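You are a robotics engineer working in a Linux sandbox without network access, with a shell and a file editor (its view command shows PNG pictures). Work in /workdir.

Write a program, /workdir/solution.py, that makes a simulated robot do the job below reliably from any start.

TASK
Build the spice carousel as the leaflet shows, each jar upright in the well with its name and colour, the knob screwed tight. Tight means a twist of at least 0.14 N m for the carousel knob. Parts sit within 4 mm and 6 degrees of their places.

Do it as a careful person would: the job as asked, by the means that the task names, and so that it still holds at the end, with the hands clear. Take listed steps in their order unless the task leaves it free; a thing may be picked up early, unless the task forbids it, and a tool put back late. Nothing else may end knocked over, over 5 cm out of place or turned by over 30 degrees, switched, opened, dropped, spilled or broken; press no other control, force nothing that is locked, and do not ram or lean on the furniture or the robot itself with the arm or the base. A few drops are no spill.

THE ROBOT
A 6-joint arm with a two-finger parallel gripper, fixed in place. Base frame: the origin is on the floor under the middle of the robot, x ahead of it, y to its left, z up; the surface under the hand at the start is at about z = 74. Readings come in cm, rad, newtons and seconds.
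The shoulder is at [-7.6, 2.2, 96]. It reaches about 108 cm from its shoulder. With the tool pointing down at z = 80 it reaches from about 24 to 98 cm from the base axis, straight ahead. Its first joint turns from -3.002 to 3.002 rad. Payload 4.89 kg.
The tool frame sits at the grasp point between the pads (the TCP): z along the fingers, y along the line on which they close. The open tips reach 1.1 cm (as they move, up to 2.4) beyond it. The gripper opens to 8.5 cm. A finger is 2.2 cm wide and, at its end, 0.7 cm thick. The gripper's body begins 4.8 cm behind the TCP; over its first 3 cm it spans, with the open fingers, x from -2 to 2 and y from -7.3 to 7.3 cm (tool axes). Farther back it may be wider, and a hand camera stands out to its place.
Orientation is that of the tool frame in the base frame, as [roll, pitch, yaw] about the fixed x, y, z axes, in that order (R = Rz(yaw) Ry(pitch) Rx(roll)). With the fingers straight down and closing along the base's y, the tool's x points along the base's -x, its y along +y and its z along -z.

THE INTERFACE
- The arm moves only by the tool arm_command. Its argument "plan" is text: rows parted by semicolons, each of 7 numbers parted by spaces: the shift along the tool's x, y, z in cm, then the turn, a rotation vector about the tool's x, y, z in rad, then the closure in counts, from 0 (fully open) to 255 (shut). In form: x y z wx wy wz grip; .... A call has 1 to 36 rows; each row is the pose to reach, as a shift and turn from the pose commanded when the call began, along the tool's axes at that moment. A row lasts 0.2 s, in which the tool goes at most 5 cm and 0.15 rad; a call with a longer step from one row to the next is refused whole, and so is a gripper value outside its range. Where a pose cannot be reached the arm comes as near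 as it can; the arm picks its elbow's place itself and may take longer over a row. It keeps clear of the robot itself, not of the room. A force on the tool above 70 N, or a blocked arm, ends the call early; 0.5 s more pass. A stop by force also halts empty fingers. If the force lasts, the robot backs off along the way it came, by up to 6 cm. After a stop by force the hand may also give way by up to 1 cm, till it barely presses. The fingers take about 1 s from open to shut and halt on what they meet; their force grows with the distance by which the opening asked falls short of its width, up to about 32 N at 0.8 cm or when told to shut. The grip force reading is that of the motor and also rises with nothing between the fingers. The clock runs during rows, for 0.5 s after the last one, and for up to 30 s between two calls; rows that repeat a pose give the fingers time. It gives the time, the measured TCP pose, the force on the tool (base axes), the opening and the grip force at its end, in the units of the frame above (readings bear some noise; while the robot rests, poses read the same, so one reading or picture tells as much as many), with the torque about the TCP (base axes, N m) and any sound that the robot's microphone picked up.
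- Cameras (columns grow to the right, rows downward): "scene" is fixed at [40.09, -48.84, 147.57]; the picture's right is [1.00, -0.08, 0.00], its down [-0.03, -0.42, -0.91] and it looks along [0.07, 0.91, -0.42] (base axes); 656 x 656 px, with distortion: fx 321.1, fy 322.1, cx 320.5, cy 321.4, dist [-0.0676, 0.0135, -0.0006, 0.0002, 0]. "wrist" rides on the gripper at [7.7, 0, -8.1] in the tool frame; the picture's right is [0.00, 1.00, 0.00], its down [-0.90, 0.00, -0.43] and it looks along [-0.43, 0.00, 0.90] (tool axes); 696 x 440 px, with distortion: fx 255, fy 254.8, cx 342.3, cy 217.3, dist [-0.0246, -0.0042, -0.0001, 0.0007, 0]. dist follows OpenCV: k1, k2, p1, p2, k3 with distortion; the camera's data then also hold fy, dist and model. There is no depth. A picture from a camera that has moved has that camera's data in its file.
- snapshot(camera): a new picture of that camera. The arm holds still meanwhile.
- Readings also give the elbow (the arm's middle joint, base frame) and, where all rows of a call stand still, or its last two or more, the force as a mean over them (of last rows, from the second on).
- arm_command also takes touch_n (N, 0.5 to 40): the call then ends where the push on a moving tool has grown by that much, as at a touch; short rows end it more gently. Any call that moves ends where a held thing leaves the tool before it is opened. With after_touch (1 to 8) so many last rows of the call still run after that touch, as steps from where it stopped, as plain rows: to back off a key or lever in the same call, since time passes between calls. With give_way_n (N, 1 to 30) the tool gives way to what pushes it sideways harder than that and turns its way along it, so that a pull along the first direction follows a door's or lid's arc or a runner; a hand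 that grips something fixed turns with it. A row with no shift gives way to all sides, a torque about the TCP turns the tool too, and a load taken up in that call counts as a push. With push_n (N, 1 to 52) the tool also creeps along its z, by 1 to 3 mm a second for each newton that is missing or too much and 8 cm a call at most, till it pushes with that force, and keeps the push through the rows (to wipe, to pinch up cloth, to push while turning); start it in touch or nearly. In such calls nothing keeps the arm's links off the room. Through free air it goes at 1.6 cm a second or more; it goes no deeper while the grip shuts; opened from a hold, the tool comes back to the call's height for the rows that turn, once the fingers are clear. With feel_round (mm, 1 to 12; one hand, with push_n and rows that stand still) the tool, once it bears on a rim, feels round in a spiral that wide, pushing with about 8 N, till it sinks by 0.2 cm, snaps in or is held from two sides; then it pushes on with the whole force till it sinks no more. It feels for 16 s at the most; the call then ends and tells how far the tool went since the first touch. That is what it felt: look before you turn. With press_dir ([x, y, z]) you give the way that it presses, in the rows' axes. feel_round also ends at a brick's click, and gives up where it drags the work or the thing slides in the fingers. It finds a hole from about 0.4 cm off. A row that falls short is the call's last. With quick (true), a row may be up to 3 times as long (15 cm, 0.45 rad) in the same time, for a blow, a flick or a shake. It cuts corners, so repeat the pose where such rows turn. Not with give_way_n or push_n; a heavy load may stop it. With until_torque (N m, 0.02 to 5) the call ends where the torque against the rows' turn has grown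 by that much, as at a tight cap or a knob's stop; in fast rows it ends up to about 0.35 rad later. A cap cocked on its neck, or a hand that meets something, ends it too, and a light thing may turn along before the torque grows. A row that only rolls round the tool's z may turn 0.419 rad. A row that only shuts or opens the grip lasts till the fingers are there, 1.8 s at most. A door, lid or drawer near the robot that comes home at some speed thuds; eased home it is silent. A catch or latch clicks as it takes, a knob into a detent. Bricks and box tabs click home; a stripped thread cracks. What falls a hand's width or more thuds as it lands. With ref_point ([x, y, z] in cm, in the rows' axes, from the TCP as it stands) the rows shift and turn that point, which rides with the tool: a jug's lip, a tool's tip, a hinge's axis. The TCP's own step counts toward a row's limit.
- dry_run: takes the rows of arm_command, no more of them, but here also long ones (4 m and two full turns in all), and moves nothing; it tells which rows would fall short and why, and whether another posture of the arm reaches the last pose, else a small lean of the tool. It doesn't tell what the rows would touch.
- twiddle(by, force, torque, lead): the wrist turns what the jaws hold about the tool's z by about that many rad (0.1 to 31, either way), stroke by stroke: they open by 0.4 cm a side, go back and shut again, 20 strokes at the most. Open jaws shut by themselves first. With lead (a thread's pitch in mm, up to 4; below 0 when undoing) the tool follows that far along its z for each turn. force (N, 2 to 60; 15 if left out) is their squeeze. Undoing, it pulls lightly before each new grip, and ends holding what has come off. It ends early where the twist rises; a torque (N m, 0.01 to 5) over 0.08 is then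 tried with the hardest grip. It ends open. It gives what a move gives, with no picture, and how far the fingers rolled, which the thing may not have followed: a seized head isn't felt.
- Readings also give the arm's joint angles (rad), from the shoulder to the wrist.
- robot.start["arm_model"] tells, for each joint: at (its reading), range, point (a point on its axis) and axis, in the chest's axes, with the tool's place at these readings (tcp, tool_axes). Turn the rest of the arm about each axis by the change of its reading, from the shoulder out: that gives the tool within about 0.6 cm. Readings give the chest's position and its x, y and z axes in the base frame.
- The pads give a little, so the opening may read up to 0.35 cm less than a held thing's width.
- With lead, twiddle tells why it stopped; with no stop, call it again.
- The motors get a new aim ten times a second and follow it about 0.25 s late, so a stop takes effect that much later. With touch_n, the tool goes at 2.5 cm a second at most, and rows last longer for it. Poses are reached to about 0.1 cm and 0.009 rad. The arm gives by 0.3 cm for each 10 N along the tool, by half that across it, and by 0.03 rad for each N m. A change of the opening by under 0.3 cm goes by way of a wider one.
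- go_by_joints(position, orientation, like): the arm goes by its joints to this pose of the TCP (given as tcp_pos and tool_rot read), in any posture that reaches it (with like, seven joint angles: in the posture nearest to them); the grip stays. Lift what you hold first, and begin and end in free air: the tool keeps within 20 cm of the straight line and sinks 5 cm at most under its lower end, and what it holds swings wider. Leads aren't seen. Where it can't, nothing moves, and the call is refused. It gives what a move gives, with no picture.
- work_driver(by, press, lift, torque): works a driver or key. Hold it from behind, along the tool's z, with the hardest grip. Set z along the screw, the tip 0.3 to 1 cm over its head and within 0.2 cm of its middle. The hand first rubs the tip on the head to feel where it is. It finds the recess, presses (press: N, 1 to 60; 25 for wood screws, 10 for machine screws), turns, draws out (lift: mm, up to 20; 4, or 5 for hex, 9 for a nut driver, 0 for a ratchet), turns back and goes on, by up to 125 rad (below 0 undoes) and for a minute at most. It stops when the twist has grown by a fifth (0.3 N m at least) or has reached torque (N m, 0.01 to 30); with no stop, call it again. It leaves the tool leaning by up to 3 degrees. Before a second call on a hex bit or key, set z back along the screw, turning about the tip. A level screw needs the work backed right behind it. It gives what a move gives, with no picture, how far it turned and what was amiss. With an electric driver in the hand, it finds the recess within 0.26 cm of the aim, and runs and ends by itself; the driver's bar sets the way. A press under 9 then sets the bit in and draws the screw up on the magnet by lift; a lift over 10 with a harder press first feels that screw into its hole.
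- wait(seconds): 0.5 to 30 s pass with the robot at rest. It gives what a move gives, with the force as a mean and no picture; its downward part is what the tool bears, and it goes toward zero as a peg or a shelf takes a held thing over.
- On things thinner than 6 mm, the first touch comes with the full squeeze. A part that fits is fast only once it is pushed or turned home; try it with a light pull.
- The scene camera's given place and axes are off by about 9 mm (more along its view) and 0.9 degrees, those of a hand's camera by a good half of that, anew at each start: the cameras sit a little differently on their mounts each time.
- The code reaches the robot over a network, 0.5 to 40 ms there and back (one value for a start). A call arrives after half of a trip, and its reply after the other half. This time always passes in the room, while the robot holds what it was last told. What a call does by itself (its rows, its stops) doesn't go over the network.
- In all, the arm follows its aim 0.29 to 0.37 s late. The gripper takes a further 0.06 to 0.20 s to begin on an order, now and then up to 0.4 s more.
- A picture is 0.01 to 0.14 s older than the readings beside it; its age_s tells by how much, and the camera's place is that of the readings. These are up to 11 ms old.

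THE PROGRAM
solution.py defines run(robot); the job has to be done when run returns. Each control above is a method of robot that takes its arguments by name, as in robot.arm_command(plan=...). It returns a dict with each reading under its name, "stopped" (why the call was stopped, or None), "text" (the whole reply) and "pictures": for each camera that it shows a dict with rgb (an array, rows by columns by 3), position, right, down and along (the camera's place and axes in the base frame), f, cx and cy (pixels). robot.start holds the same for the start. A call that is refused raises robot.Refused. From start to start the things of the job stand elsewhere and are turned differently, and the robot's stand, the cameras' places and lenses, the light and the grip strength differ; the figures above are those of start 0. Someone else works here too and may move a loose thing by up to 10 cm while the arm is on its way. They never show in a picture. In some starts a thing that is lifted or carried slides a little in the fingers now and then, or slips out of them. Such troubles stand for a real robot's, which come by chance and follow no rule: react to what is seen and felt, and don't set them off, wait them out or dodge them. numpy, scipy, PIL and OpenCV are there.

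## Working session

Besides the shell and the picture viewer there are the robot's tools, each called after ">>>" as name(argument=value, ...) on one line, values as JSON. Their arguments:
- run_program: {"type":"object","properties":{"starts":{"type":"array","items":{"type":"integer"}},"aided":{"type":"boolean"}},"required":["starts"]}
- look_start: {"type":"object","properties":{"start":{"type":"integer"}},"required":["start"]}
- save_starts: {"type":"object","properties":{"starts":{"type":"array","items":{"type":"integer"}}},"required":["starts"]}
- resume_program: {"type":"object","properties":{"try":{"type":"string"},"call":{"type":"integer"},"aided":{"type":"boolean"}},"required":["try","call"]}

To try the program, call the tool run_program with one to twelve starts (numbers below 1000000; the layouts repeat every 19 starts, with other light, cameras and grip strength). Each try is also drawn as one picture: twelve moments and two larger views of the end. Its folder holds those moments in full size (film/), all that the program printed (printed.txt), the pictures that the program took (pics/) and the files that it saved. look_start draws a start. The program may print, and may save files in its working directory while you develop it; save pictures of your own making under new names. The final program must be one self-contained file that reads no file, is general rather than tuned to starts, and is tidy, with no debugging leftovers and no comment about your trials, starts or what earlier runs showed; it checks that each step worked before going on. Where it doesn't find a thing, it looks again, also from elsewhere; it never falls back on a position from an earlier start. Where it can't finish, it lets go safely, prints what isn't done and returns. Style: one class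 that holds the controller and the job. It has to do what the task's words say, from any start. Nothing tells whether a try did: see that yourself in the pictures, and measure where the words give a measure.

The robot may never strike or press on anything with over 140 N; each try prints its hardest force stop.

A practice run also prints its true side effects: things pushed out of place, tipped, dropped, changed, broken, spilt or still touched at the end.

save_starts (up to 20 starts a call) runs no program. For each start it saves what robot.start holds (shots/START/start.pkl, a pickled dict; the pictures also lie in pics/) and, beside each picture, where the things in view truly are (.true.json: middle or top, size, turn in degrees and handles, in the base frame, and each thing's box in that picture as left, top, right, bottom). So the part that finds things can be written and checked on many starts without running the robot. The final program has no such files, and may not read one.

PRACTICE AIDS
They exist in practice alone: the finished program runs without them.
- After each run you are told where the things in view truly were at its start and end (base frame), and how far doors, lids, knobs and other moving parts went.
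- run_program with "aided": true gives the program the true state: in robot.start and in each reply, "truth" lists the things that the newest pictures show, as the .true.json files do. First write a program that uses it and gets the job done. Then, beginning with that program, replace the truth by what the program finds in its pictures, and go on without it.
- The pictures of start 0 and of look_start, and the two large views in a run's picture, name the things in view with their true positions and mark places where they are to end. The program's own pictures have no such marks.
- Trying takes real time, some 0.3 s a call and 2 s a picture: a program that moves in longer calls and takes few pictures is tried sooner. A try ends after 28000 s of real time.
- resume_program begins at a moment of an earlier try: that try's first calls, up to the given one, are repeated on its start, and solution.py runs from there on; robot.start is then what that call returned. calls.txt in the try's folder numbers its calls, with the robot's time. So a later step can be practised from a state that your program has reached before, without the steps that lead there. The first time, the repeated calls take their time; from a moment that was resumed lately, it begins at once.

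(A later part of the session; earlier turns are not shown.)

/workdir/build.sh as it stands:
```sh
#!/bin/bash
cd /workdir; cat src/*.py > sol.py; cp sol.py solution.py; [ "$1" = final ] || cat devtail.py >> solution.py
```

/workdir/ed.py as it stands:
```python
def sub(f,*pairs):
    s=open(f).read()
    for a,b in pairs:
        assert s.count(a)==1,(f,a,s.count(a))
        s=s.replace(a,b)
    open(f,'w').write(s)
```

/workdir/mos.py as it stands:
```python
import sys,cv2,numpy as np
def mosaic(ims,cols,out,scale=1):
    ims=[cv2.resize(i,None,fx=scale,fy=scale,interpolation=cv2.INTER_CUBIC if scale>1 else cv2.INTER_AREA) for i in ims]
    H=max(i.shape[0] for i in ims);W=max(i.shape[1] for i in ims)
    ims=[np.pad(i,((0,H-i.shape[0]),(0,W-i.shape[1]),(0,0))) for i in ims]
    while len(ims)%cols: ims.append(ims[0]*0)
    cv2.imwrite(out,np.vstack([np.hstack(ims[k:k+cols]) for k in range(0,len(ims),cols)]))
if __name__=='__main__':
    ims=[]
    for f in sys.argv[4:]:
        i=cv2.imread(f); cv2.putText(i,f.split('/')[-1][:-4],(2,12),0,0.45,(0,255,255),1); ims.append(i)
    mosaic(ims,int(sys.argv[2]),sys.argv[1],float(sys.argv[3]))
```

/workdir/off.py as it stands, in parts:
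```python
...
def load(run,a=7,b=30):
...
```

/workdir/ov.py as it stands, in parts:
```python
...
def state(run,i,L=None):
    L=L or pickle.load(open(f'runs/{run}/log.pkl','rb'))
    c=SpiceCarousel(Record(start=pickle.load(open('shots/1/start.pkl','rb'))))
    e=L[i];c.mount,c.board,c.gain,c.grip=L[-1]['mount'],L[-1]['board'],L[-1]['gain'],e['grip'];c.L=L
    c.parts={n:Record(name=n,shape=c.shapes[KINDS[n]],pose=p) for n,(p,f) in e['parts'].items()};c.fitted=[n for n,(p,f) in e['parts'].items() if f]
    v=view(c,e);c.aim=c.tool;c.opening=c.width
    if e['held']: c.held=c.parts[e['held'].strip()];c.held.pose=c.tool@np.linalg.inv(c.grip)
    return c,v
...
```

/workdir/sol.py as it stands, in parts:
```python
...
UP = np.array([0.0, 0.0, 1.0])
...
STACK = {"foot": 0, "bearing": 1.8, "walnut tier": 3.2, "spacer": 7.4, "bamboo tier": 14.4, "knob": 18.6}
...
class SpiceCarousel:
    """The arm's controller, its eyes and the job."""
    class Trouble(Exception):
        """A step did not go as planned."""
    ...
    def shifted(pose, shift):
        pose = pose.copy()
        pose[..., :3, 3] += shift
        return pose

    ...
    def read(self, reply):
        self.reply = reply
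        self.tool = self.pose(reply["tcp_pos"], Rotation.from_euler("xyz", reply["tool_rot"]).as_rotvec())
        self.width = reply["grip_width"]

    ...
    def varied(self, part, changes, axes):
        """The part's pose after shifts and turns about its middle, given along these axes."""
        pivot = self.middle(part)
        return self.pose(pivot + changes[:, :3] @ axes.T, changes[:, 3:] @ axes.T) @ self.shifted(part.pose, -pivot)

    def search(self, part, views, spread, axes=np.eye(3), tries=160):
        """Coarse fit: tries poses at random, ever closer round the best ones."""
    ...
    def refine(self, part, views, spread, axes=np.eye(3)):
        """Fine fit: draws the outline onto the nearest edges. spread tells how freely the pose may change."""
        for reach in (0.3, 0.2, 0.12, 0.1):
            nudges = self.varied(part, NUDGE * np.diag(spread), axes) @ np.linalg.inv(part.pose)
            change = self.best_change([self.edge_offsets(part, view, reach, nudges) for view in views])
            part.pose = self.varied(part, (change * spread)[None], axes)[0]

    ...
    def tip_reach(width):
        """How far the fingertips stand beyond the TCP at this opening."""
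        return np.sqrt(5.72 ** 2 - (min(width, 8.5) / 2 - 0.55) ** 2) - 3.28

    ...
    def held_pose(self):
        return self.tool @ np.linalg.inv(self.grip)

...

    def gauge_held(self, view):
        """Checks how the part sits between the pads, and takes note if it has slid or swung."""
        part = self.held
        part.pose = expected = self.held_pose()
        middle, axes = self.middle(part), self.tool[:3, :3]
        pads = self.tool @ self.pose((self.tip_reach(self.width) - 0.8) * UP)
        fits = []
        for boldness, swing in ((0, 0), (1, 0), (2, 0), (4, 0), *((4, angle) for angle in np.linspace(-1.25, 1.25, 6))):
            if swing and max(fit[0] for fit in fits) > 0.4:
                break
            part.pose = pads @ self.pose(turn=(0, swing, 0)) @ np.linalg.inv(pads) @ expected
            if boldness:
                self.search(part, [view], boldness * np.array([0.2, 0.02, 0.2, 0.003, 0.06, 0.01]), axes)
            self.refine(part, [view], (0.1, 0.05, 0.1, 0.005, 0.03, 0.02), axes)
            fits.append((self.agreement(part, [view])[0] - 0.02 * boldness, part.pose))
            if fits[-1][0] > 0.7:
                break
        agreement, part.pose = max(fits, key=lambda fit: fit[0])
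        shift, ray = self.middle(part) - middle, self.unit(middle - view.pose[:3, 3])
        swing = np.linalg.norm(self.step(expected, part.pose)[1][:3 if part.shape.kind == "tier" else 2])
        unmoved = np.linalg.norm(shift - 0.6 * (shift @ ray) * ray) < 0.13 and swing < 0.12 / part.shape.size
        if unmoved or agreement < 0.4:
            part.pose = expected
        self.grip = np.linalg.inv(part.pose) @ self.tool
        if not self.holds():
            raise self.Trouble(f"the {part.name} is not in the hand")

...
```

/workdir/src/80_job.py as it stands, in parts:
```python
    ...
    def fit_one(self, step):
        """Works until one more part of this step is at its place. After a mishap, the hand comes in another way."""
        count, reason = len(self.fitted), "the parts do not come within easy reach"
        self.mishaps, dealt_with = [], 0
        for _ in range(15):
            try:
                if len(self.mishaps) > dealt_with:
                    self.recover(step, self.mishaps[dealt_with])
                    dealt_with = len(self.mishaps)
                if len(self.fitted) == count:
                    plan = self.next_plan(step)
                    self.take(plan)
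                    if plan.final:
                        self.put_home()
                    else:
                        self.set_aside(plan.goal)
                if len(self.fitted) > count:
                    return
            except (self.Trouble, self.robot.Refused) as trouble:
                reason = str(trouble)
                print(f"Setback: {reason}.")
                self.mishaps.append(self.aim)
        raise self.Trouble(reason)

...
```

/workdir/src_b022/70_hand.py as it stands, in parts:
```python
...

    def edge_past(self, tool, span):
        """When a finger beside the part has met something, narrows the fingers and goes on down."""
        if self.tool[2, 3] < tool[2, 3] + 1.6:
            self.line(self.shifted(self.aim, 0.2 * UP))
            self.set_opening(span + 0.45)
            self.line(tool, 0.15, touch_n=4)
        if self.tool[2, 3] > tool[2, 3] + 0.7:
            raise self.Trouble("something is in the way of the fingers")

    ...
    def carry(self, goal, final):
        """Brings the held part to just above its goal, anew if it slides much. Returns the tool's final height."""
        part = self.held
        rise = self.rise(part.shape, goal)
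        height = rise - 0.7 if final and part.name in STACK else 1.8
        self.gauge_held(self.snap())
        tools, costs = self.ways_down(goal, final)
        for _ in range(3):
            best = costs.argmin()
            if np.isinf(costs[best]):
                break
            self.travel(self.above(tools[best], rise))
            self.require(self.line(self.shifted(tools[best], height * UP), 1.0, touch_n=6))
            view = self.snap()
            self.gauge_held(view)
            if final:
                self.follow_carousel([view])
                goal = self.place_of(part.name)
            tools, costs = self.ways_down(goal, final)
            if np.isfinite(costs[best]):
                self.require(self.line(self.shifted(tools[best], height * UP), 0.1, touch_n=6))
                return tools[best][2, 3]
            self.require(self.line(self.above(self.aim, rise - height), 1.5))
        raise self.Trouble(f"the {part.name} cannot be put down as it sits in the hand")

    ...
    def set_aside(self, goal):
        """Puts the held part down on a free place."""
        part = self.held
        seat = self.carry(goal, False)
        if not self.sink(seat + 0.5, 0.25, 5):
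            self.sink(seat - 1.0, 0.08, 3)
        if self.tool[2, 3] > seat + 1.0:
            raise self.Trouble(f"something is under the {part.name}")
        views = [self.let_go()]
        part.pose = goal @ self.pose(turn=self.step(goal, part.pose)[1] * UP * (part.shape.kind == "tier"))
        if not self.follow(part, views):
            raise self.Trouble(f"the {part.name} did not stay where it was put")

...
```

View /tmp/m.png

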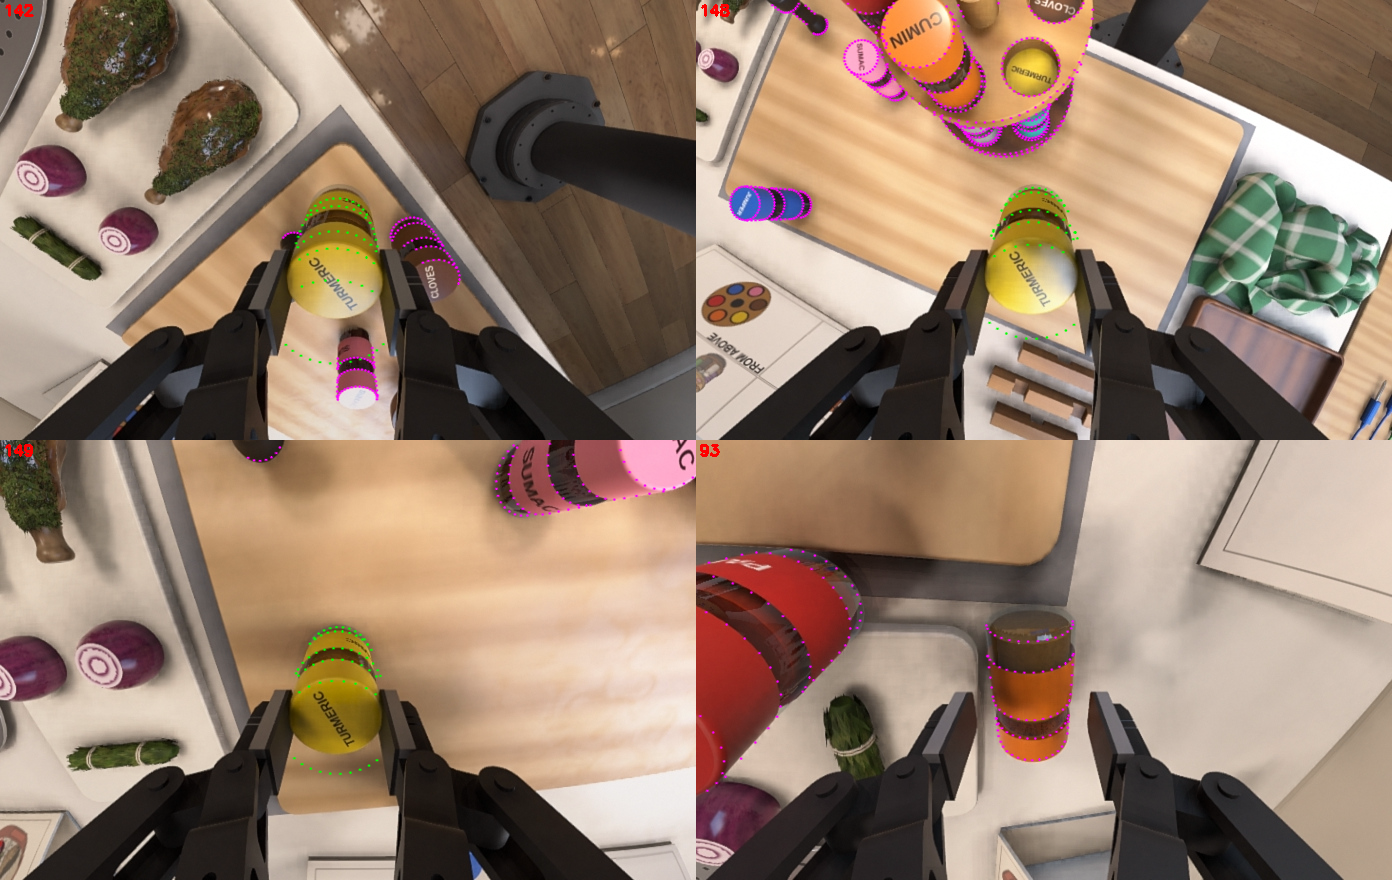

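```bash
cd /workdir && grep -l gauge_held t*.py; cat off.py; for r in 019 021 022 023; do grep -h "gauge" runs/${r}_*/trace.txt; done | grep -o " a0\.[0-9]" | sort | uniq -c; for r in 019 021 022 023; do grep -H "gauge" runs/${r}_*/trace.txt; done | grep -v start111 | python -c "
import sys,re
for l in sys.stdin:
    d=[float(x) for x in re.search(r' d \[(.*?)\]',l).group(1).split()]
    if sum(x*x for x in d)>.5: print(re.sub(' +',' ',l.replace('/trace.txt','')[5:]).strip()[:170])
"
```

```text
from sol import *
import sol,pickle,time,os,sys
from mos import mosaic
np.set_printoptions(precision=2,suppress=True,linewidth=170)
def load(run,a=7,b=30):
    L=pickle.load(open(f'runs/{run}/log.pkl','rb'))
    c=SpiceCarousel(Record(start=pickle.load(open('shots/1/start.pkl','rb'))))
    f=f'runs/{run}/mount.npy'
    if os.path.exists(f): c.mount=np.load(f)
    if 'mount' in L[-1]: c.mount=L[-1]['mount']
    V=[view(c,e) for e in L[a:b]];T={}
    for e in L[max(a-7,0):b]:
        for t in e['truth'] or []: T[t['name']]=t
    c.board=L[-1]['board']
    if np.allclose(c.mount,np.eye(4)): c.calibrate(V);np.save(f,c.mount)
    c.L=L;c.measure_board(V)
    return c,V,T
def view(c,e):
    p=dict(e['pic'])
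    if np.ndim(p['rgb'])<3: p['rgb']=cv2.imdecode(p['rgb'],1)
    c.tool,c.width=e['tool'],e['width'];return c.view_of(p)
def crop(c,v,p,half=9,cell=.06):
    px=c.plan_view(v,c.pose(p),(half,half),cell);return np.ascontiguousarray(c.sample(v.rgb,px,cv2.INTER_CUBIC)[::-1,:,::-1])
S=(1,2,4,5,6,7,10,11,12,13,16,17)
def world(s):
    c,V,T=load(f'008_start{s}')
    P,c.board=pickle.load(open(f'runs/008_start{s}/found.pkl','rb'))
    c.parts={n:Record(name=n,shape=c.shapes[KINDS[n]],pose=p) for n,p in P.items()}
    c.map_clutter(V);return c,V,T
      5  a0.0
      2  a0.1
     15  a0.5
     21  a0.6
    236  a0.7
    770  a0.8
    197  a0.9
019_start46: gauge sage a0.79 m0.22 at [44.7 43.87 88.5 ] tilt 0.6 err [ 0. 0.07 -0. ] T0 d [ 0.38 -0.02 -1.1 ] [-0.66 0.2 -0.09]
019_start52: gauge turmeric a0.87 m0.33 at [79.75 32.91 85.91] tilt 1.3 err [0.05 0.01 0.01] T0 d [-0.12 0.11 1.38] [ 1.23 -0.4 0.01]
021_start61: gauge sage a0.71 m0.29 at [69.92 21.79 85.35] tilt 7.7 err [-0.18 0.49 0.85] T2 d [0.03 0.23 1.92] [ 7.64 -1.05 0.54]
021_start61: gauge sage a0.79 m0.35 at [84.69 41.48 83.5 ] tilt 8.3 err [-0.01 -0.02 0.1 ] T8 d [ 0.09 -0.08 0.82] [-8.41 0.25 -0.53]
021_start68: gauge walnut tier a0.93 m0.52 at [ 49.71 -12.58 83.5 ] tilt 54.6 yaw 118.7 err [0.11 0.02 0.1 ] T55 d [-2.12 -0. 0.56] [ 51.49 0.16 -11.49]
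021_start68: gauge walnut tier a0.54 m0.10 at [ 65.43 -37.87 99.21] tilt 31.3 yaw -90.9 err [ 0.13 0.33 -0.39] T37 d [ 1.15 0.05 -1.15] [-16.66 -0.31 23.35]
021_start70: gauge cumin a0.90 m0.31 at [22.81 57.94 78.6 ] tilt 83.0 err [ 0.01 -0.06 0. ] T83 d [0.02 0.02 0.75] [-0.7 -0.09 -7. ]
022_start102: gauge thyme a0.81 m0.28 at [73.97 67.24 85.01] tilt 0.9 d [-0.59 -0.02 2.3 ] [0.8 0.18 0.23]
022_start102: gauge sumac a0.79 m0.28 at [74.11 42.23 86.26] tilt 8.3 d [ 0.08 -0.03 1.29] [ 8.24 -0.25 0.59]
022_start104: gauge sage a0.89 m0.34 at [ 61.53 -57.93 85.22] tilt 1.1 d [0.44 0.08 2.02] [ 0.85 -0.52 -0.11]
022_start104: gauge pepper a0.75 m0.36 at [ 31.21 -66.87 84.94] tilt 0.6 d [0.37 0.02 2.46] [-0.19 0.12 0.03]
```

```bash
cd /workdir && ls runs | tr '\n' ' ' | sed 's/_start/:/g'; cat > t32.py <<'E'
# builds a set of held-part snaps with the true pose (aided runs)
from ov import *
import glob,re
out=[]
for d in sorted(glob.glob('runs/01[89]_*')+glob.glob('runs/02[01]_*')):
    try: L=pickle.load(open(d+'/log.pkl','rb'))
    except Exception: continue
    tr=open(d+'/trace.txt').read().split('\n')
    for a,b in zip(tr,tr[1:]):
        m=re.search(r'snap (\d+)',a)
        if m and b.strip().startswith('gauge') and ' err ' in b:
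            e=L[int(m.group(1))];t=[t for t in e['truth'] if e['held'] in t['name']][0]
            out.append((d,int(m.group(1)),{k:v for k,v in e.items() if k!='truth'},t,{k:L[-1][k] for k in('mount','board','gain')}))
pickle.dump(out,open('/tmp/gauges.pkl','wb'));print(len(out),out[5][3])
E
python t32.py
```

```text
002:1 003:0 004:1 006:1 007:11 007:16 007:4 007:6 008:1 008:10 008:11 008:12 008:13 008:16 008:17 008:2 008:4 008:5 008:6 008:7 009:0 010:0 011:0 012:0 013:0 014:0 015:0 016:0 017:1 017:2 017:4 017:6 018:1 018:10 018:11 018:13 018:16 018:17 018:5 018:7 019:38 019:39 019:41 019:43 019:46 019:47 019:50 019:52 019:53 019:56 020:39 020:50 020:57 020:60 020:65 021:61 021:63 021:64 021:68 021:70 021:71 021:76 021:84 022:100 022:101 022:102 022:103 022:104 022:105 022:106 022:107 023:108 023:109 023:110 023:111 023:112 023:113 023:114 023:115 912 {'name': 'walnut tier', 'centre': [46.1, 51.4, 97.8], 'size': [16.8, 16.8, 4.2], 'yaw': -1.0, 'tilt': 0, 'foot_top_z': [95.6, 99.9]}
```

```bash
cd /workdir && cp sol.py /tmp/sol_old.py && python - <<'E'
from ed import sub
s=open('src/65_track.py').read()
a=s.index('    def gauge_held')
new='''    def fit_held(self, view, pose, boldness):
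        """Fits the held part from this pose on. Returns the agreement, less for a bolder search, and the pose."""
        part, axes = self.held, self.tool[:3, :3]
        part.pose = pose
        if boldness:
            self.search(part, [view], boldness * np.array([0.2, 0.02, 0.2, 0.003, 0.06, 0.01]), axes)
        self.refine(part, [view], (0.1, 0.05, 0.1, 0.005, 0.03, 0.02), axes)
        return self.agreement(part, [view])[0] - 0.02 * boldness, part.pose

    def gauge_held(self, view):
        """Checks how the part sits between the pads, and takes note if it has slid or swung."""
        part = self.held
        part.pose = expected = self.held_pose()
        middle = self.middle(part)
        fits = [self.fit_held(view, expected, 0)]
        for slide in np.arange(0.7, min(part.shape.height / 2, 3), 0.7):
            agreement, pose = self.fit_held(view, self.shifted(expected, -slide * UP), 1.5)
            fits.append((agreement - 0.03, pose))
        pads = self.tool @ self.pose((self.tip_reach(self.width) - 0.8) * UP)
        for boldness, swing in ((1, 0), (2, 0), (4, 0), *((4, angle) for angle in np.linspace(-1.25, 1.25, 6))):
            if max(fit[0] for fit in fits) < (0.4 if swing else 0.7):
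                swung = pads @ self.pose(turn=(0, swing, 0)) @ np.linalg.inv(pads) @ expected
                fits.append(self.fit_held(view, swung, boldness))
        agreement, part.pose = max(fits, key=lambda fit: fit[0])
'''
b=s.index('        shift, ray = self.middle(part) - middle')
open('src/65_track.py','w').write(s[:a]+new+s[b:])
E
./build.sh; cat > t33.py <<'E'
# old vs new gauge on held-part snaps, with made-up errors in the belief
from ov import *
sys.path.append('/tmp');import sol_old
G=pickle.load(open('/tmp/gauges.pkl','rb'));rng=np.random.default_rng(int(sys.argv[1]));R=[]
for d,i,e,t,last in G[int(sys.argv[1])::int(sys.argv[2])]:
    c,v=state(None,0,[e,last]);p=c.held;g0=c.grip
    try: sol_old.SpiceCarousel.gauge_held(c,v)
    except Exception: continue
    if np.linalg.norm(c.middle(p)-t['centre'])>.3: print('off',d,i,p.name,c.middle(p)-t['centre']);continue
    ref=p.pose
    for case in (0,1,2):
        s=[0,rng.uniform(.2,1),rng.uniform(1,2.6)][case]*min(1,p.shape.height/7)
        p.pose=ref;b=c.shifted(c.varied(p,np.array([[rng.normal()*.25,0,0,0,rng.normal()*.06,0]]),c.tool[:3,:3])[0],s*UP)
        row=[]
        for f in (sol_old.SpiceCarousel.gauge_held,SpiceCarousel.gauge_held):
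            c.grip=np.linalg.inv(b)@c.tool if case else g0;t0=time.time();f(c,v)
            row+=[np.linalg.norm((p.pose-ref)[:2,3]),abs((p.pose-ref)[2,3]),np.degrees(np.linalg.norm((p.pose-ref)[:3,2])),time.time()-t0]
        R.append((p.shape.kind,case,row))
        if row[4]>.35 or row[5]>.5: print(d,i,p.name,case,round(s,1),np.array(row),round(c.agreement(p,[v])[0],2))
for k in ('jar','tier','spacer','knob','bearing'):
    for case in (0,1,2):
        A=np.array([r for a,b,r in R if a==k and b==case])
        if len(A): print(k,case,len(A),'bad old',((A[:,0]>.35)|(A[:,1]>.5)).sum(),'new',((A[:,4]>.35)|(A[:,5]>.5)).sum(),A.mean(0))
E
(python t33.py 0 8 > /tmp/a.txt & python t33.py 3 8 > /tmp/b.txt; wait); cat /tmp/a.txt /tmp/b.txt
```

```text
off runs/019_start41 87 paprika [-0.05 -0.07 -0.3 ]
runs/019_start43 123 cumin 2 1.8 [0.1  0.05 0.31 0.06 0.45 0.21 0.7  0.11] 0.9
runs/020_start39 128 spacer 1 0.9 [0.39 0.32 1.22 0.01 0.39 0.32 1.22 0.08] 0.79
off runs/021_start68 60 walnut tier [ 0.55  0.48 -0.24]
off runs/021_start68 76 walnut tier [ 0.23  0.3  -0.37]
off runs/021_start68 84 walnut tier [ 0.15  0.42 -0.45]
jar 0 86 bad old 0 new 0 [0.   0.   0.01 0.01 0.   0.   0.   0.12]
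jar 1 86 bad old 20 new 0 [0.13 0.25 1.29 0.03 0.08 0.06 0.66 0.12]
jar 2 86 bad old 53 new 1 [0.34 1.05 4.57 0.07 0.07 0.05 0.56 0.12]
tier 0 7 bad old 0 new 0 [0.   0.   0.   0.01 0.   0.   0.   0.18]
tier 1 7 bad old 0 new 0 [0.06 0.05 0.25 0.07 0.06 0.05 0.23 0.18]
tier 2 7 bad old 0 new 0 [0.06 0.05 0.23 0.09 0.06 0.05 0.24 0.19]
spacer 0 7 bad old 0 new 0 [0.   0.   0.   0.01 0.   0.   0.   0.08]
spacer 1 7 bad old 2 new 1 [0.19 0.15 0.95 0.02 0.13 0.12 0.71 0.08]
spacer 2 7 bad old 1 new 0 [0.24 0.19 1.56 0.06 0.09 0.07 0.79 0.08]
bearing 0 10 bad old 0 new 0 [0.   0.   0.   0.01 0.   0.   0.   0.01]
bearing 1 10 bad old 0 new 0 [0.11 0.08 1.42 0.01 0.09 0.09 1.35 0.01]
bearing 2 10 bad old 1 new 0 [0.17 0.14 1.78 0.02 0.13 0.12 1.37 0.02]
runs/018_start5 81 garlic 1 0.2 [0.39 0.2  1.11 0.03 0.48 0.26 1.25 0.11] 0.87
runs/019_start43 87 garlic 1 0.5 [0.41 0.42 0.61 0.01 0.41 0.42 0.61 0.11] 0.78
runs/019_start43 107 spacer 1 0.7 [0.14 0.51 1.56 0.01 0.14 0.51 1.56 0.07] 0.83
runs/019_start46 52 sage 2 2.4 [0.23 1.48 4.71 0.06 0.14 0.64 1.7  0.12] 0.85
off runs/020_start57 548 walnut tier [ 0.86 -0.07  0.84]
off runs/021_start68 79 walnut tier [ 0.15  0.42 -0.45]
jar 0 83 bad old 0 new 0 [0.   0.01 0.03 0.01 0.   0.   0.02 0.11]
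jar 1 83 bad old 15 new 2 [0.11 0.22 1.01 0.03 0.07 0.05 0.53 0.11]
jar 2 83 bad old 57 new 1 [0.32 1.05 4.48 0.06 0.07 0.05 0.55 0.11]
tier 0 6 bad old 0 new 0 [0.   0.   0.   0.01 0.   0.   0.   0.16]
tier 1 6 bad old 0 new 0 [0.05 0.04 0.2  0.03 0.05 0.04 0.21 0.16]
tier 2 6 bad old 0 new 0 [0.05 0.05 0.23 0.1  0.05 0.04 0.2  0.16]
spacer 0 10 bad old 0 new 0 [0.   0.   0.   0.01 0.   0.   0.   0.08]
spacer 1 10 bad old 1 new 1 [0.08 0.19 0.86 0.02 0.07 0.15 0.71 0.08]
spacer 2 10 bad old 1 new 0 [0.13 0.38 3.43 0.04 0.08 0.12 0.9  0.08]
bearing 0 13 bad old 0 new 0 [0.   0.   0.   0.01 0.   0.   0.   0.01]
bearing 1 13 bad old 0 new 0 [0.06 0.06 1.09 0.01 0.08 0.07 1.07 0.01]
bearing 2 13 bad old 0 new 0 [0.1  0.09 0.95 0.01 0.09 0.08 1.21 0.01]
```

```bash
cd /workdir && python - <<'E'
from ed import sub
sub('src/65_track.py',('''        for slide in np.arange(0.7, min(part.shape.height / 2, 3), 0.7):
            agreement, pose = self.fit_held(view, self.shifted(expected, -slide * UP), 1.5)
            fits.append((agreement - 0.03, pose))
''','''        fits += [self.fit_held(view, self.shifted(expected, slide * UP), 1.5)
                 for slide in part.shape.height * np.linspace(0.2, -0.4, 7)]
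'''),('''        for boldness, swing in ((1, 0), (2, 0), (4, 0), *((4, angle) for angle in np.linspace(-1.25, 1.25, 6))):
''','''        for swing in (0, *np.linspace(-1.25, 1.25, 6)):
'''),('''view, swung, boldness))''','''view, swung, 4))'''),
('''        return self.agreement(part, [view])[0] - 0.02 * boldness, part.pose''','''        return self.agreement(part, [view])[0] - 0.04 * boldness ** 0.5, part.pose'''))
E
./build.sh; (python t33.py 1 6 > /tmp/a.txt & python t33.py 4 6 > /tmp/b.txt; wait); cat /tmp/a.txt /tmp/b.txt; cat > t34.py <<'E'
from ov import *
L=pickle.load(open('runs/023_start111/log.pkl','rb'))
g=L[142]['grip']
for i in (142,148,149,155,156,162,163,169,170):
    c,v=state('',i,L);o=[]
    for start in (g,c.grip):
        c.grip=start;c.gauge_held(v);o+=[np.linalg.inv(c.grip)[:3,3]-np.linalg.inv(g)[:3,3],round(c.agreement(c.held,[v])[0],2)]
    print(i,*o)
E
python t34.py
```

```text
off runs/018_start13 97 cumin [-0.27  0.03  0.43]
runs/018_start16 38 bearing 2 0.2 [0.04 0.06 1.12 0.02 0.53 0.06 1.89 0.13] 0.89
runs/018_start5 128 cumin 0 0 [0.   0.   0.   0.01 0.26 1.1  8.76 0.2 ] 0.89
runs/018_start5 128 cumin 2 2.3 [ 0.43  1.19 10.01  0.09  0.22  0.79  6.31  0.2 ] 0.89
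runs/019_start41 91 cumin 1 0.2 [0.4  0.19 2.99 0.01 0.4  0.19 2.99 0.22] 0.88
runs/019_start41 91 cumin 2 1.5 [0.5  1.29 1.88 0.04 0.43 0.18 3.44 0.24] 0.89
runs/019_start46 57 pepper 2 1.3 [ 0.32  0.84 12.62  0.09  0.31  0.83 12.55  0.21] 0.75
runs/019_start47 116 spacer 1 0.3 [0.19 0.08 0.59 0.03 0.4  0.36 0.33 0.14] 0.8
runs/020_start39 189 sumac 1 0.5 [0.28 0.52 3.15 0.01 0.28 0.52 3.15 0.2 ] 0.8
off runs/020_start57 555 walnut tier [-0.56 -1.11 -0.29]
runs/020_start60 86 garlic 1 0.8 [ 0.2   0.08  1.77  0.06  1.39  0.05 11.65  0.18] 0.87
runs/020_start60 113 paprika 2 1.6 [0.18 1.63 1.18 0.01 0.18 1.63 1.18 0.17] 0.8
off runs/021_start61 69 sage [-0.34  0.77  2.3 ]
runs/021_start63 107 spacer 2 1.7 [0.83 1.65 4.39 0.06 0.17 0.56 2.35 0.12] 0.82
off runs/021_start68 61 walnut tier [ 0.21  0.02 -0.76]
off runs/021_start68 75 walnut tier [ 0.14  0.49 -0.48]
off runs/021_start68 81 walnut tier [ 0.15  0.42 -0.45]
jar 0 111 bad old 0 new 1 [0.   0.   0.   0.01 0.   0.01 0.08 0.19]
jar 1 111 bad old 26 new 3 [0.12 0.25 1.17 0.03 0.08 0.06 0.7  0.19]
jar 2 111 bad old 73 new 4 [0.33 1.07 4.55 0.07 0.07 0.08 0.76 0.2 ]
tier 0 8 bad old 0 new 0 [0.   0.   0.   0.01 0.   0.   0.   0.4 ]
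tier 1 8 bad old 0 new 0 [0.05 0.03 0.26 0.04 0.05 0.03 0.27 0.4 ]
tier 2 8 bad old 0 new 0 [0.05 0.03 0.23 0.1  0.05 0.03 0.25 0.4 ]
spacer 0 13 bad old 0 new 0 [0.   0.   0.   0.01 0.   0.   0.   0.14]
spacer 1 13 bad old 0 new 1 [0.09 0.14 0.83 0.02 0.1  0.18 0.75 0.14]
spacer 2 13 bad old 2 new 1 [0.21 0.32 1.42 0.05 0.11 0.19 0.99 0.13]
bearing 0 14 bad old 0 new 0 [0.   0.   0.   0.01 0.   0.   0.   0.12]
bearing 1 14 bad old 0 new 0 [0.09 0.05 1.39 0.01 0.1  0.05 1.44 0.12]
bearing 2 14 bad old 0 new 1 [0.09 0.09 0.91 0.01 0.13 0.09 0.97 0.12]
runs/019_start43 88 garlic 2 2.1 [0.16 0.14 0.32 0.09 0.36 0.24 1.23 0.19] 0.89
runs/019_start43 123 cumin 1 0.4 [0.23 0.12 0.42 0.03 0.47 0.21 0.68 0.18] 0.9
runs/019_start43 123 cumin 2 1.7 [0.19 0.11 0.41 0.06 0.41 0.2  0.66 0.18] 0.9
runs/020_start39 82 pepper 2 2.0 [ 0.14  0.06  1.69  0.1   0.17  0.75 10.66  0.27] 0.67
runs/020_start39 119 spacer 1 0.7 [0.2  0.54 0.74 0.01 0.2  0.54 0.74 0.14] 0.79
off runs/021_start68 78 walnut tier [ 0.15  0.42 -0.43]
off runs/021_start68 84 walnut tier [ 0.15  0.42 -0.45]
off runs/021_start70 125 spacer [-0.03 -0.08  0.35]
runs/021_start76 80 spacer 1 1.0 [0.05 0.11 0.89 0.03 0.06 0.59 1.66 0.11] 0.84
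jar 0 113 bad old 0 new 0 [0.   0.   0.   0.01 0.   0.   0.03 0.2 ]
jar 1 113 bad old 16 new 1 [0.1  0.18 1.11 0.03 0.07 0.06 0.53 0.2 ]
jar 2 113 bad old 69 new 3 [0.3  1.12 4.39 0.07 0.08 0.06 0.63 0.2 ]
tier 0 15 bad old 0 new 0 [0.   0.   0.   0.01 0.   0.   0.   0.39]
tier 1 15 bad old 0 new 0 [0.05 0.04 0.23 0.03 0.06 0.05 0.21 0.38]
tier 2 15 bad old 0 new 0 [0.05 0.04 0.26 0.11 0.05 0.04 0.26 0.38]
spacer 0 11 bad old 0 new 0 [0.   0.   0.   0.01 0.01 0.03 0.09 0.13]
spacer 1 11 bad old 1 new 2 [0.08 0.17 0.86 0.02 0.1  0.23 1.09 0.14]
spacer 2 11 bad old 3 new 0 [0.18 0.47 2.7  0.05 0.07 0.08 0.9  0.13]
bearing 0 10 bad old 0 new 0 [0.   0.   0.   0.01 0.03 0.02 0.33 0.12]
bearing 1 10 bad old 1 new 0 [0.1  0.07 1.39 0.01 0.07 0.07 1.07 0.12]
bearing 2 10 bad old 0 new 0 [0.09 0.14 1.15 0.01 0.09 0.11 0.95 0.12]
142 [0.06 0.06 2.09] 0.89 [0.05 0.08 2.1 ] 0.89
148 [-0.03  0.03  2.39] 0.89 [-0.1  -0.02  2.38] 0.88
149 [ 0.1  -0.    2.45] 0.92 [-0.12 -0.02  2.43] 0.89
155 [-0.04  0.03  2.39] 0.89 [-0.09 -0.01  2.39] 0.89
156 [ 0.11 -0.01  2.48] 0.89 [-0.11 -0.04  2.46] 0.86
162 [-0.05  0.03  2.4 ] 0.89 [-0.08  0.02  2.4 ] 0.88
163 [-0.07 -0.01  2.38] 0.9 [-0.07 -0.01  2.38] 0.9
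169 [-0.04  0.02  2.41] 0.89 [-0.06  0.02  2.41] 0.89
170 [-0.16  0.    2.79] 0.91 [-0.17 -0.    2.79] 0.91
```

```bash
cd /workdir && cat > t35.py <<'E'
# old vs new gauge on the held-part snaps as they were
from ov import *
sys.path.append('/tmp');import sol_old
G=pickle.load(open('/tmp/gauges.pkl','rb'));n=0
for d,i,e,t,last in G[int(sys.argv[1])::2]:
    if '021_start68' in d or '020_start57' in d: continue
    c,v=state(None,0,[e,last]);p=c.held;g0=c.grip;r=[]
    try:
        for f in (sol_old.SpiceCarousel.gauge_held,SpiceCarousel.gauge_held):
            c.grip=g0;f(c,v);r.append((p.pose,np.r_[c.middle(p)-t['centre'],np.degrees(np.arccos(min(p.pose[2,2],1)))-t['tilt'],c.agreement(p,[v])[0]]))
    except c.Trouble: continue
    n+=1
    if np.abs(r[0][0]-r[1][0]).max()>.08: print(d[5:],i,p.name,t['tilt'],r[0][1],r[1][1])
print(n)
E
(python t35.py 0 > /tmp/a.txt & python t35.py 1 > /tmp/b.txt; wait); cat /tmp/a.txt /tmp/b.txt | sed 's/  */ /g' | sort
```

```text
018_start5 128 cumin 90 [-0.01 0.02 0.01 -0.27 0.83] [-0.31 0.03 -0.55 -9.01 0.89]
018_start5 138 juniper 0 [ 0.13 -0.16 0.49 0.17 0.73] [-0.02 -0.01 0.01 0.61 0.87]
018_start5 139 juniper 9 [-0. 0.54 0.89 -7.61 0.76] [0.05 0.05 0.03 0.54 0.88]
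019_start46 52 sage 0 [0.04 0.04 0.06 1.51 0.83] [0.01 0.02 0.18 0.31 0.81]
019_start52 57 pepper 0 [ 0.09 -0.01 -0.08 0.23 0.76] [0.05 0.13 0.03 2.74 0.81]
020_start50 46 bearing 0 [ 0.08 -0.14 0.02 0.17 0.87] [-0.1 0.17 -0.14 3.44 0.94]
021_start61 69 sage 2 [-0.34 0.77 2.3 1.64 0.59] [ 0.01 0.01 -0.08 -1.33 0.8 ]
021_start63 128 turmeric 1 [ 0.16 -0.19 0.35 0.38 0.8 ] [ 0.07 -0.05 -0.09 -0.26 0.89]
021_start76 80 spacer 0 [-0.02 -0.1 0.08 0.06 0.81] [-0.13 0.07 0.41 0.93 0.85]
438
439
```

```bash
cd /workdir && python - <<'E'
from ed import sub
sub('src/65_track.py',('''[0] - 0.04 * boldness ** 0.5, part.pose''','''[0] - 0.075 * bool(boldness), part.pose'''),
('''Returns the agreement, less for a bolder search, and the pose."""''','''Returns the agreement, less if it took a search, and the pose."""'''))
sub('src/70_hand.py',('''        if self.tool[2, 3] > tool[2, 3] + 0.7:
            raise self.Trouble("something is in the way of the fingers")''','''        if self.tool[2, 3] > tool[2, 3] + self.tolerance(0.7, 1.0):
            raise self.Trouble("something is in the way of the fingers")'''),
('''        if self.tool[2, 3] > seat + 1.0:''','''        if self.tool[2, 3] > seat + self.tolerance(1.0, 2.0):'''),
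('''    def edge_past(self''','''    def tolerance(self, strict, easy):
        """A limit that eases off as the other ways of dealing with the present part fail."""
        return np.interp(len(self.mishaps), (0, 5), (strict, easy))

    def edge_past(self'''))
sub('src/80_job.py',('for _ in range(15):','for _ in range(20):'))
E
./build.sh; (python t35.py 0 > /tmp/a.txt & python t35.py 1 > /tmp/b.txt; wait); cat /tmp/a.txt /tmp/b.txt | sed 's/  */ /g' | sort; python t34.py | head -3; sed -n '/def fit_held/,$p' src/65_track.py
```

```text
018_start5 138 juniper 0 [ 0.13 -0.16 0.49 0.17 0.73] [-0.02 -0.01 0.01 0.61 0.87]
018_start5 139 juniper 9 [-0. 0.54 0.89 -7.61 0.76] [0.05 0.05 0.03 0.54 0.88]
019_start46 52 sage 0 [0.04 0.04 0.06 1.51 0.83] [0.01 0.02 0.18 0.31 0.81]
021_start61 69 sage 2 [-0.34 0.77 2.3 1.64 0.59] [ 0.01 0.01 -0.08 -1.33 0.8 ]
021_start63 128 turmeric 1 [ 0.16 -0.19 0.35 0.38 0.8 ] [ 0.07 -0.05 -0.09 -0.26 0.89]
438
439
142 [0.06 0.06 2.09] 0.89 [0.05 0.08 2.1 ] 0.89
148 [-0.03  0.03  2.39] 0.89 [-0.1  -0.02  2.38] 0.88
149 [ 0.1  -0.    2.45] 0.92 [-0.12 -0.02  2.43] 0.89
    def fit_held(self, view, pose, boldness):
        """Fits the held part from this pose on. Returns the agreement, less if it took a search, and the pose."""
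        part, axes = self.held, self.tool[:3, :3]
        part.pose = pose
        if boldness:
            self.search(part, [view], boldness * np.array([0.2, 0.02, 0.2, 0.003, 0.06, 0.01]), axes)
        self.refine(part, [view], (0.1, 0.05, 0.1, 0.005, 0.03, 0.02), axes)
        return self.agreement(part, [view])[0] - 0.075 * bool(boldness), part.pose

    def gauge_held(self, view):
        """Checks how the part sits between the pads, and takes note if it has slid or swung."""
        part = self.held
        part.pose = expected = self.held_pose()
        middle = self.middle(part)
        fits = [self.fit_held(view, expected, 0)]
        fits += [self.fit_held(view, self.shifted(expected, slide * UP), 1.5)
                 for slide in part.shape.height * np.linspace(0.2, -0.4, 7)]
        pads = self.tool @ self.pose((self.tip_reach(self.width) - 0.8) * UP)
        for swing in (0, *np.linspace(-1.25, 1.25, 6)):
            if max(fit[0] for fit in fits) < (0.4 if swing else 0.7):
                swung = pads @ self.pose(turn=(0, swing, 0)) @ np.linalg.inv(pads) @ expected
                fits.append(self.fit_held(view, swung, 4))
        agreement, part.pose = max(fits, key=lambda fit: fit[0])
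        shift, ray = self.middle(part) - middle, self.unit(middle - view.pose[:3, 3])
        swing = np.linalg.norm(self.step(expected, part.pose)[1][:3 if part.shape.kind == "tier" else 2])
        unmoved = np.linalg.norm(shift - 0.6 * (shift @ ray) * ray) < 0.13 and swing < 0.12 / part.shape.size
        if unmoved or agreement < 0.4:
            part.pose = expected
        self.grip = np.linalg.inv(part.pose) @ self.tool
        if not self.holds():
            raise self.Trouble(f"the {part.name} is not in the hand")
```

```bash
cd /workdir && python - <<'E'
from ed import sub
sub('src/70_hand.py',('self.tolerance(1.0, 2.0)','self.tolerance(1.0, 3.2)'),
('''part.name in STACK else 1.8''','''part.name in STACK else self.tolerance(1.8, 3.6)'''))
E
./build.sh
```

```text
(no output)
```

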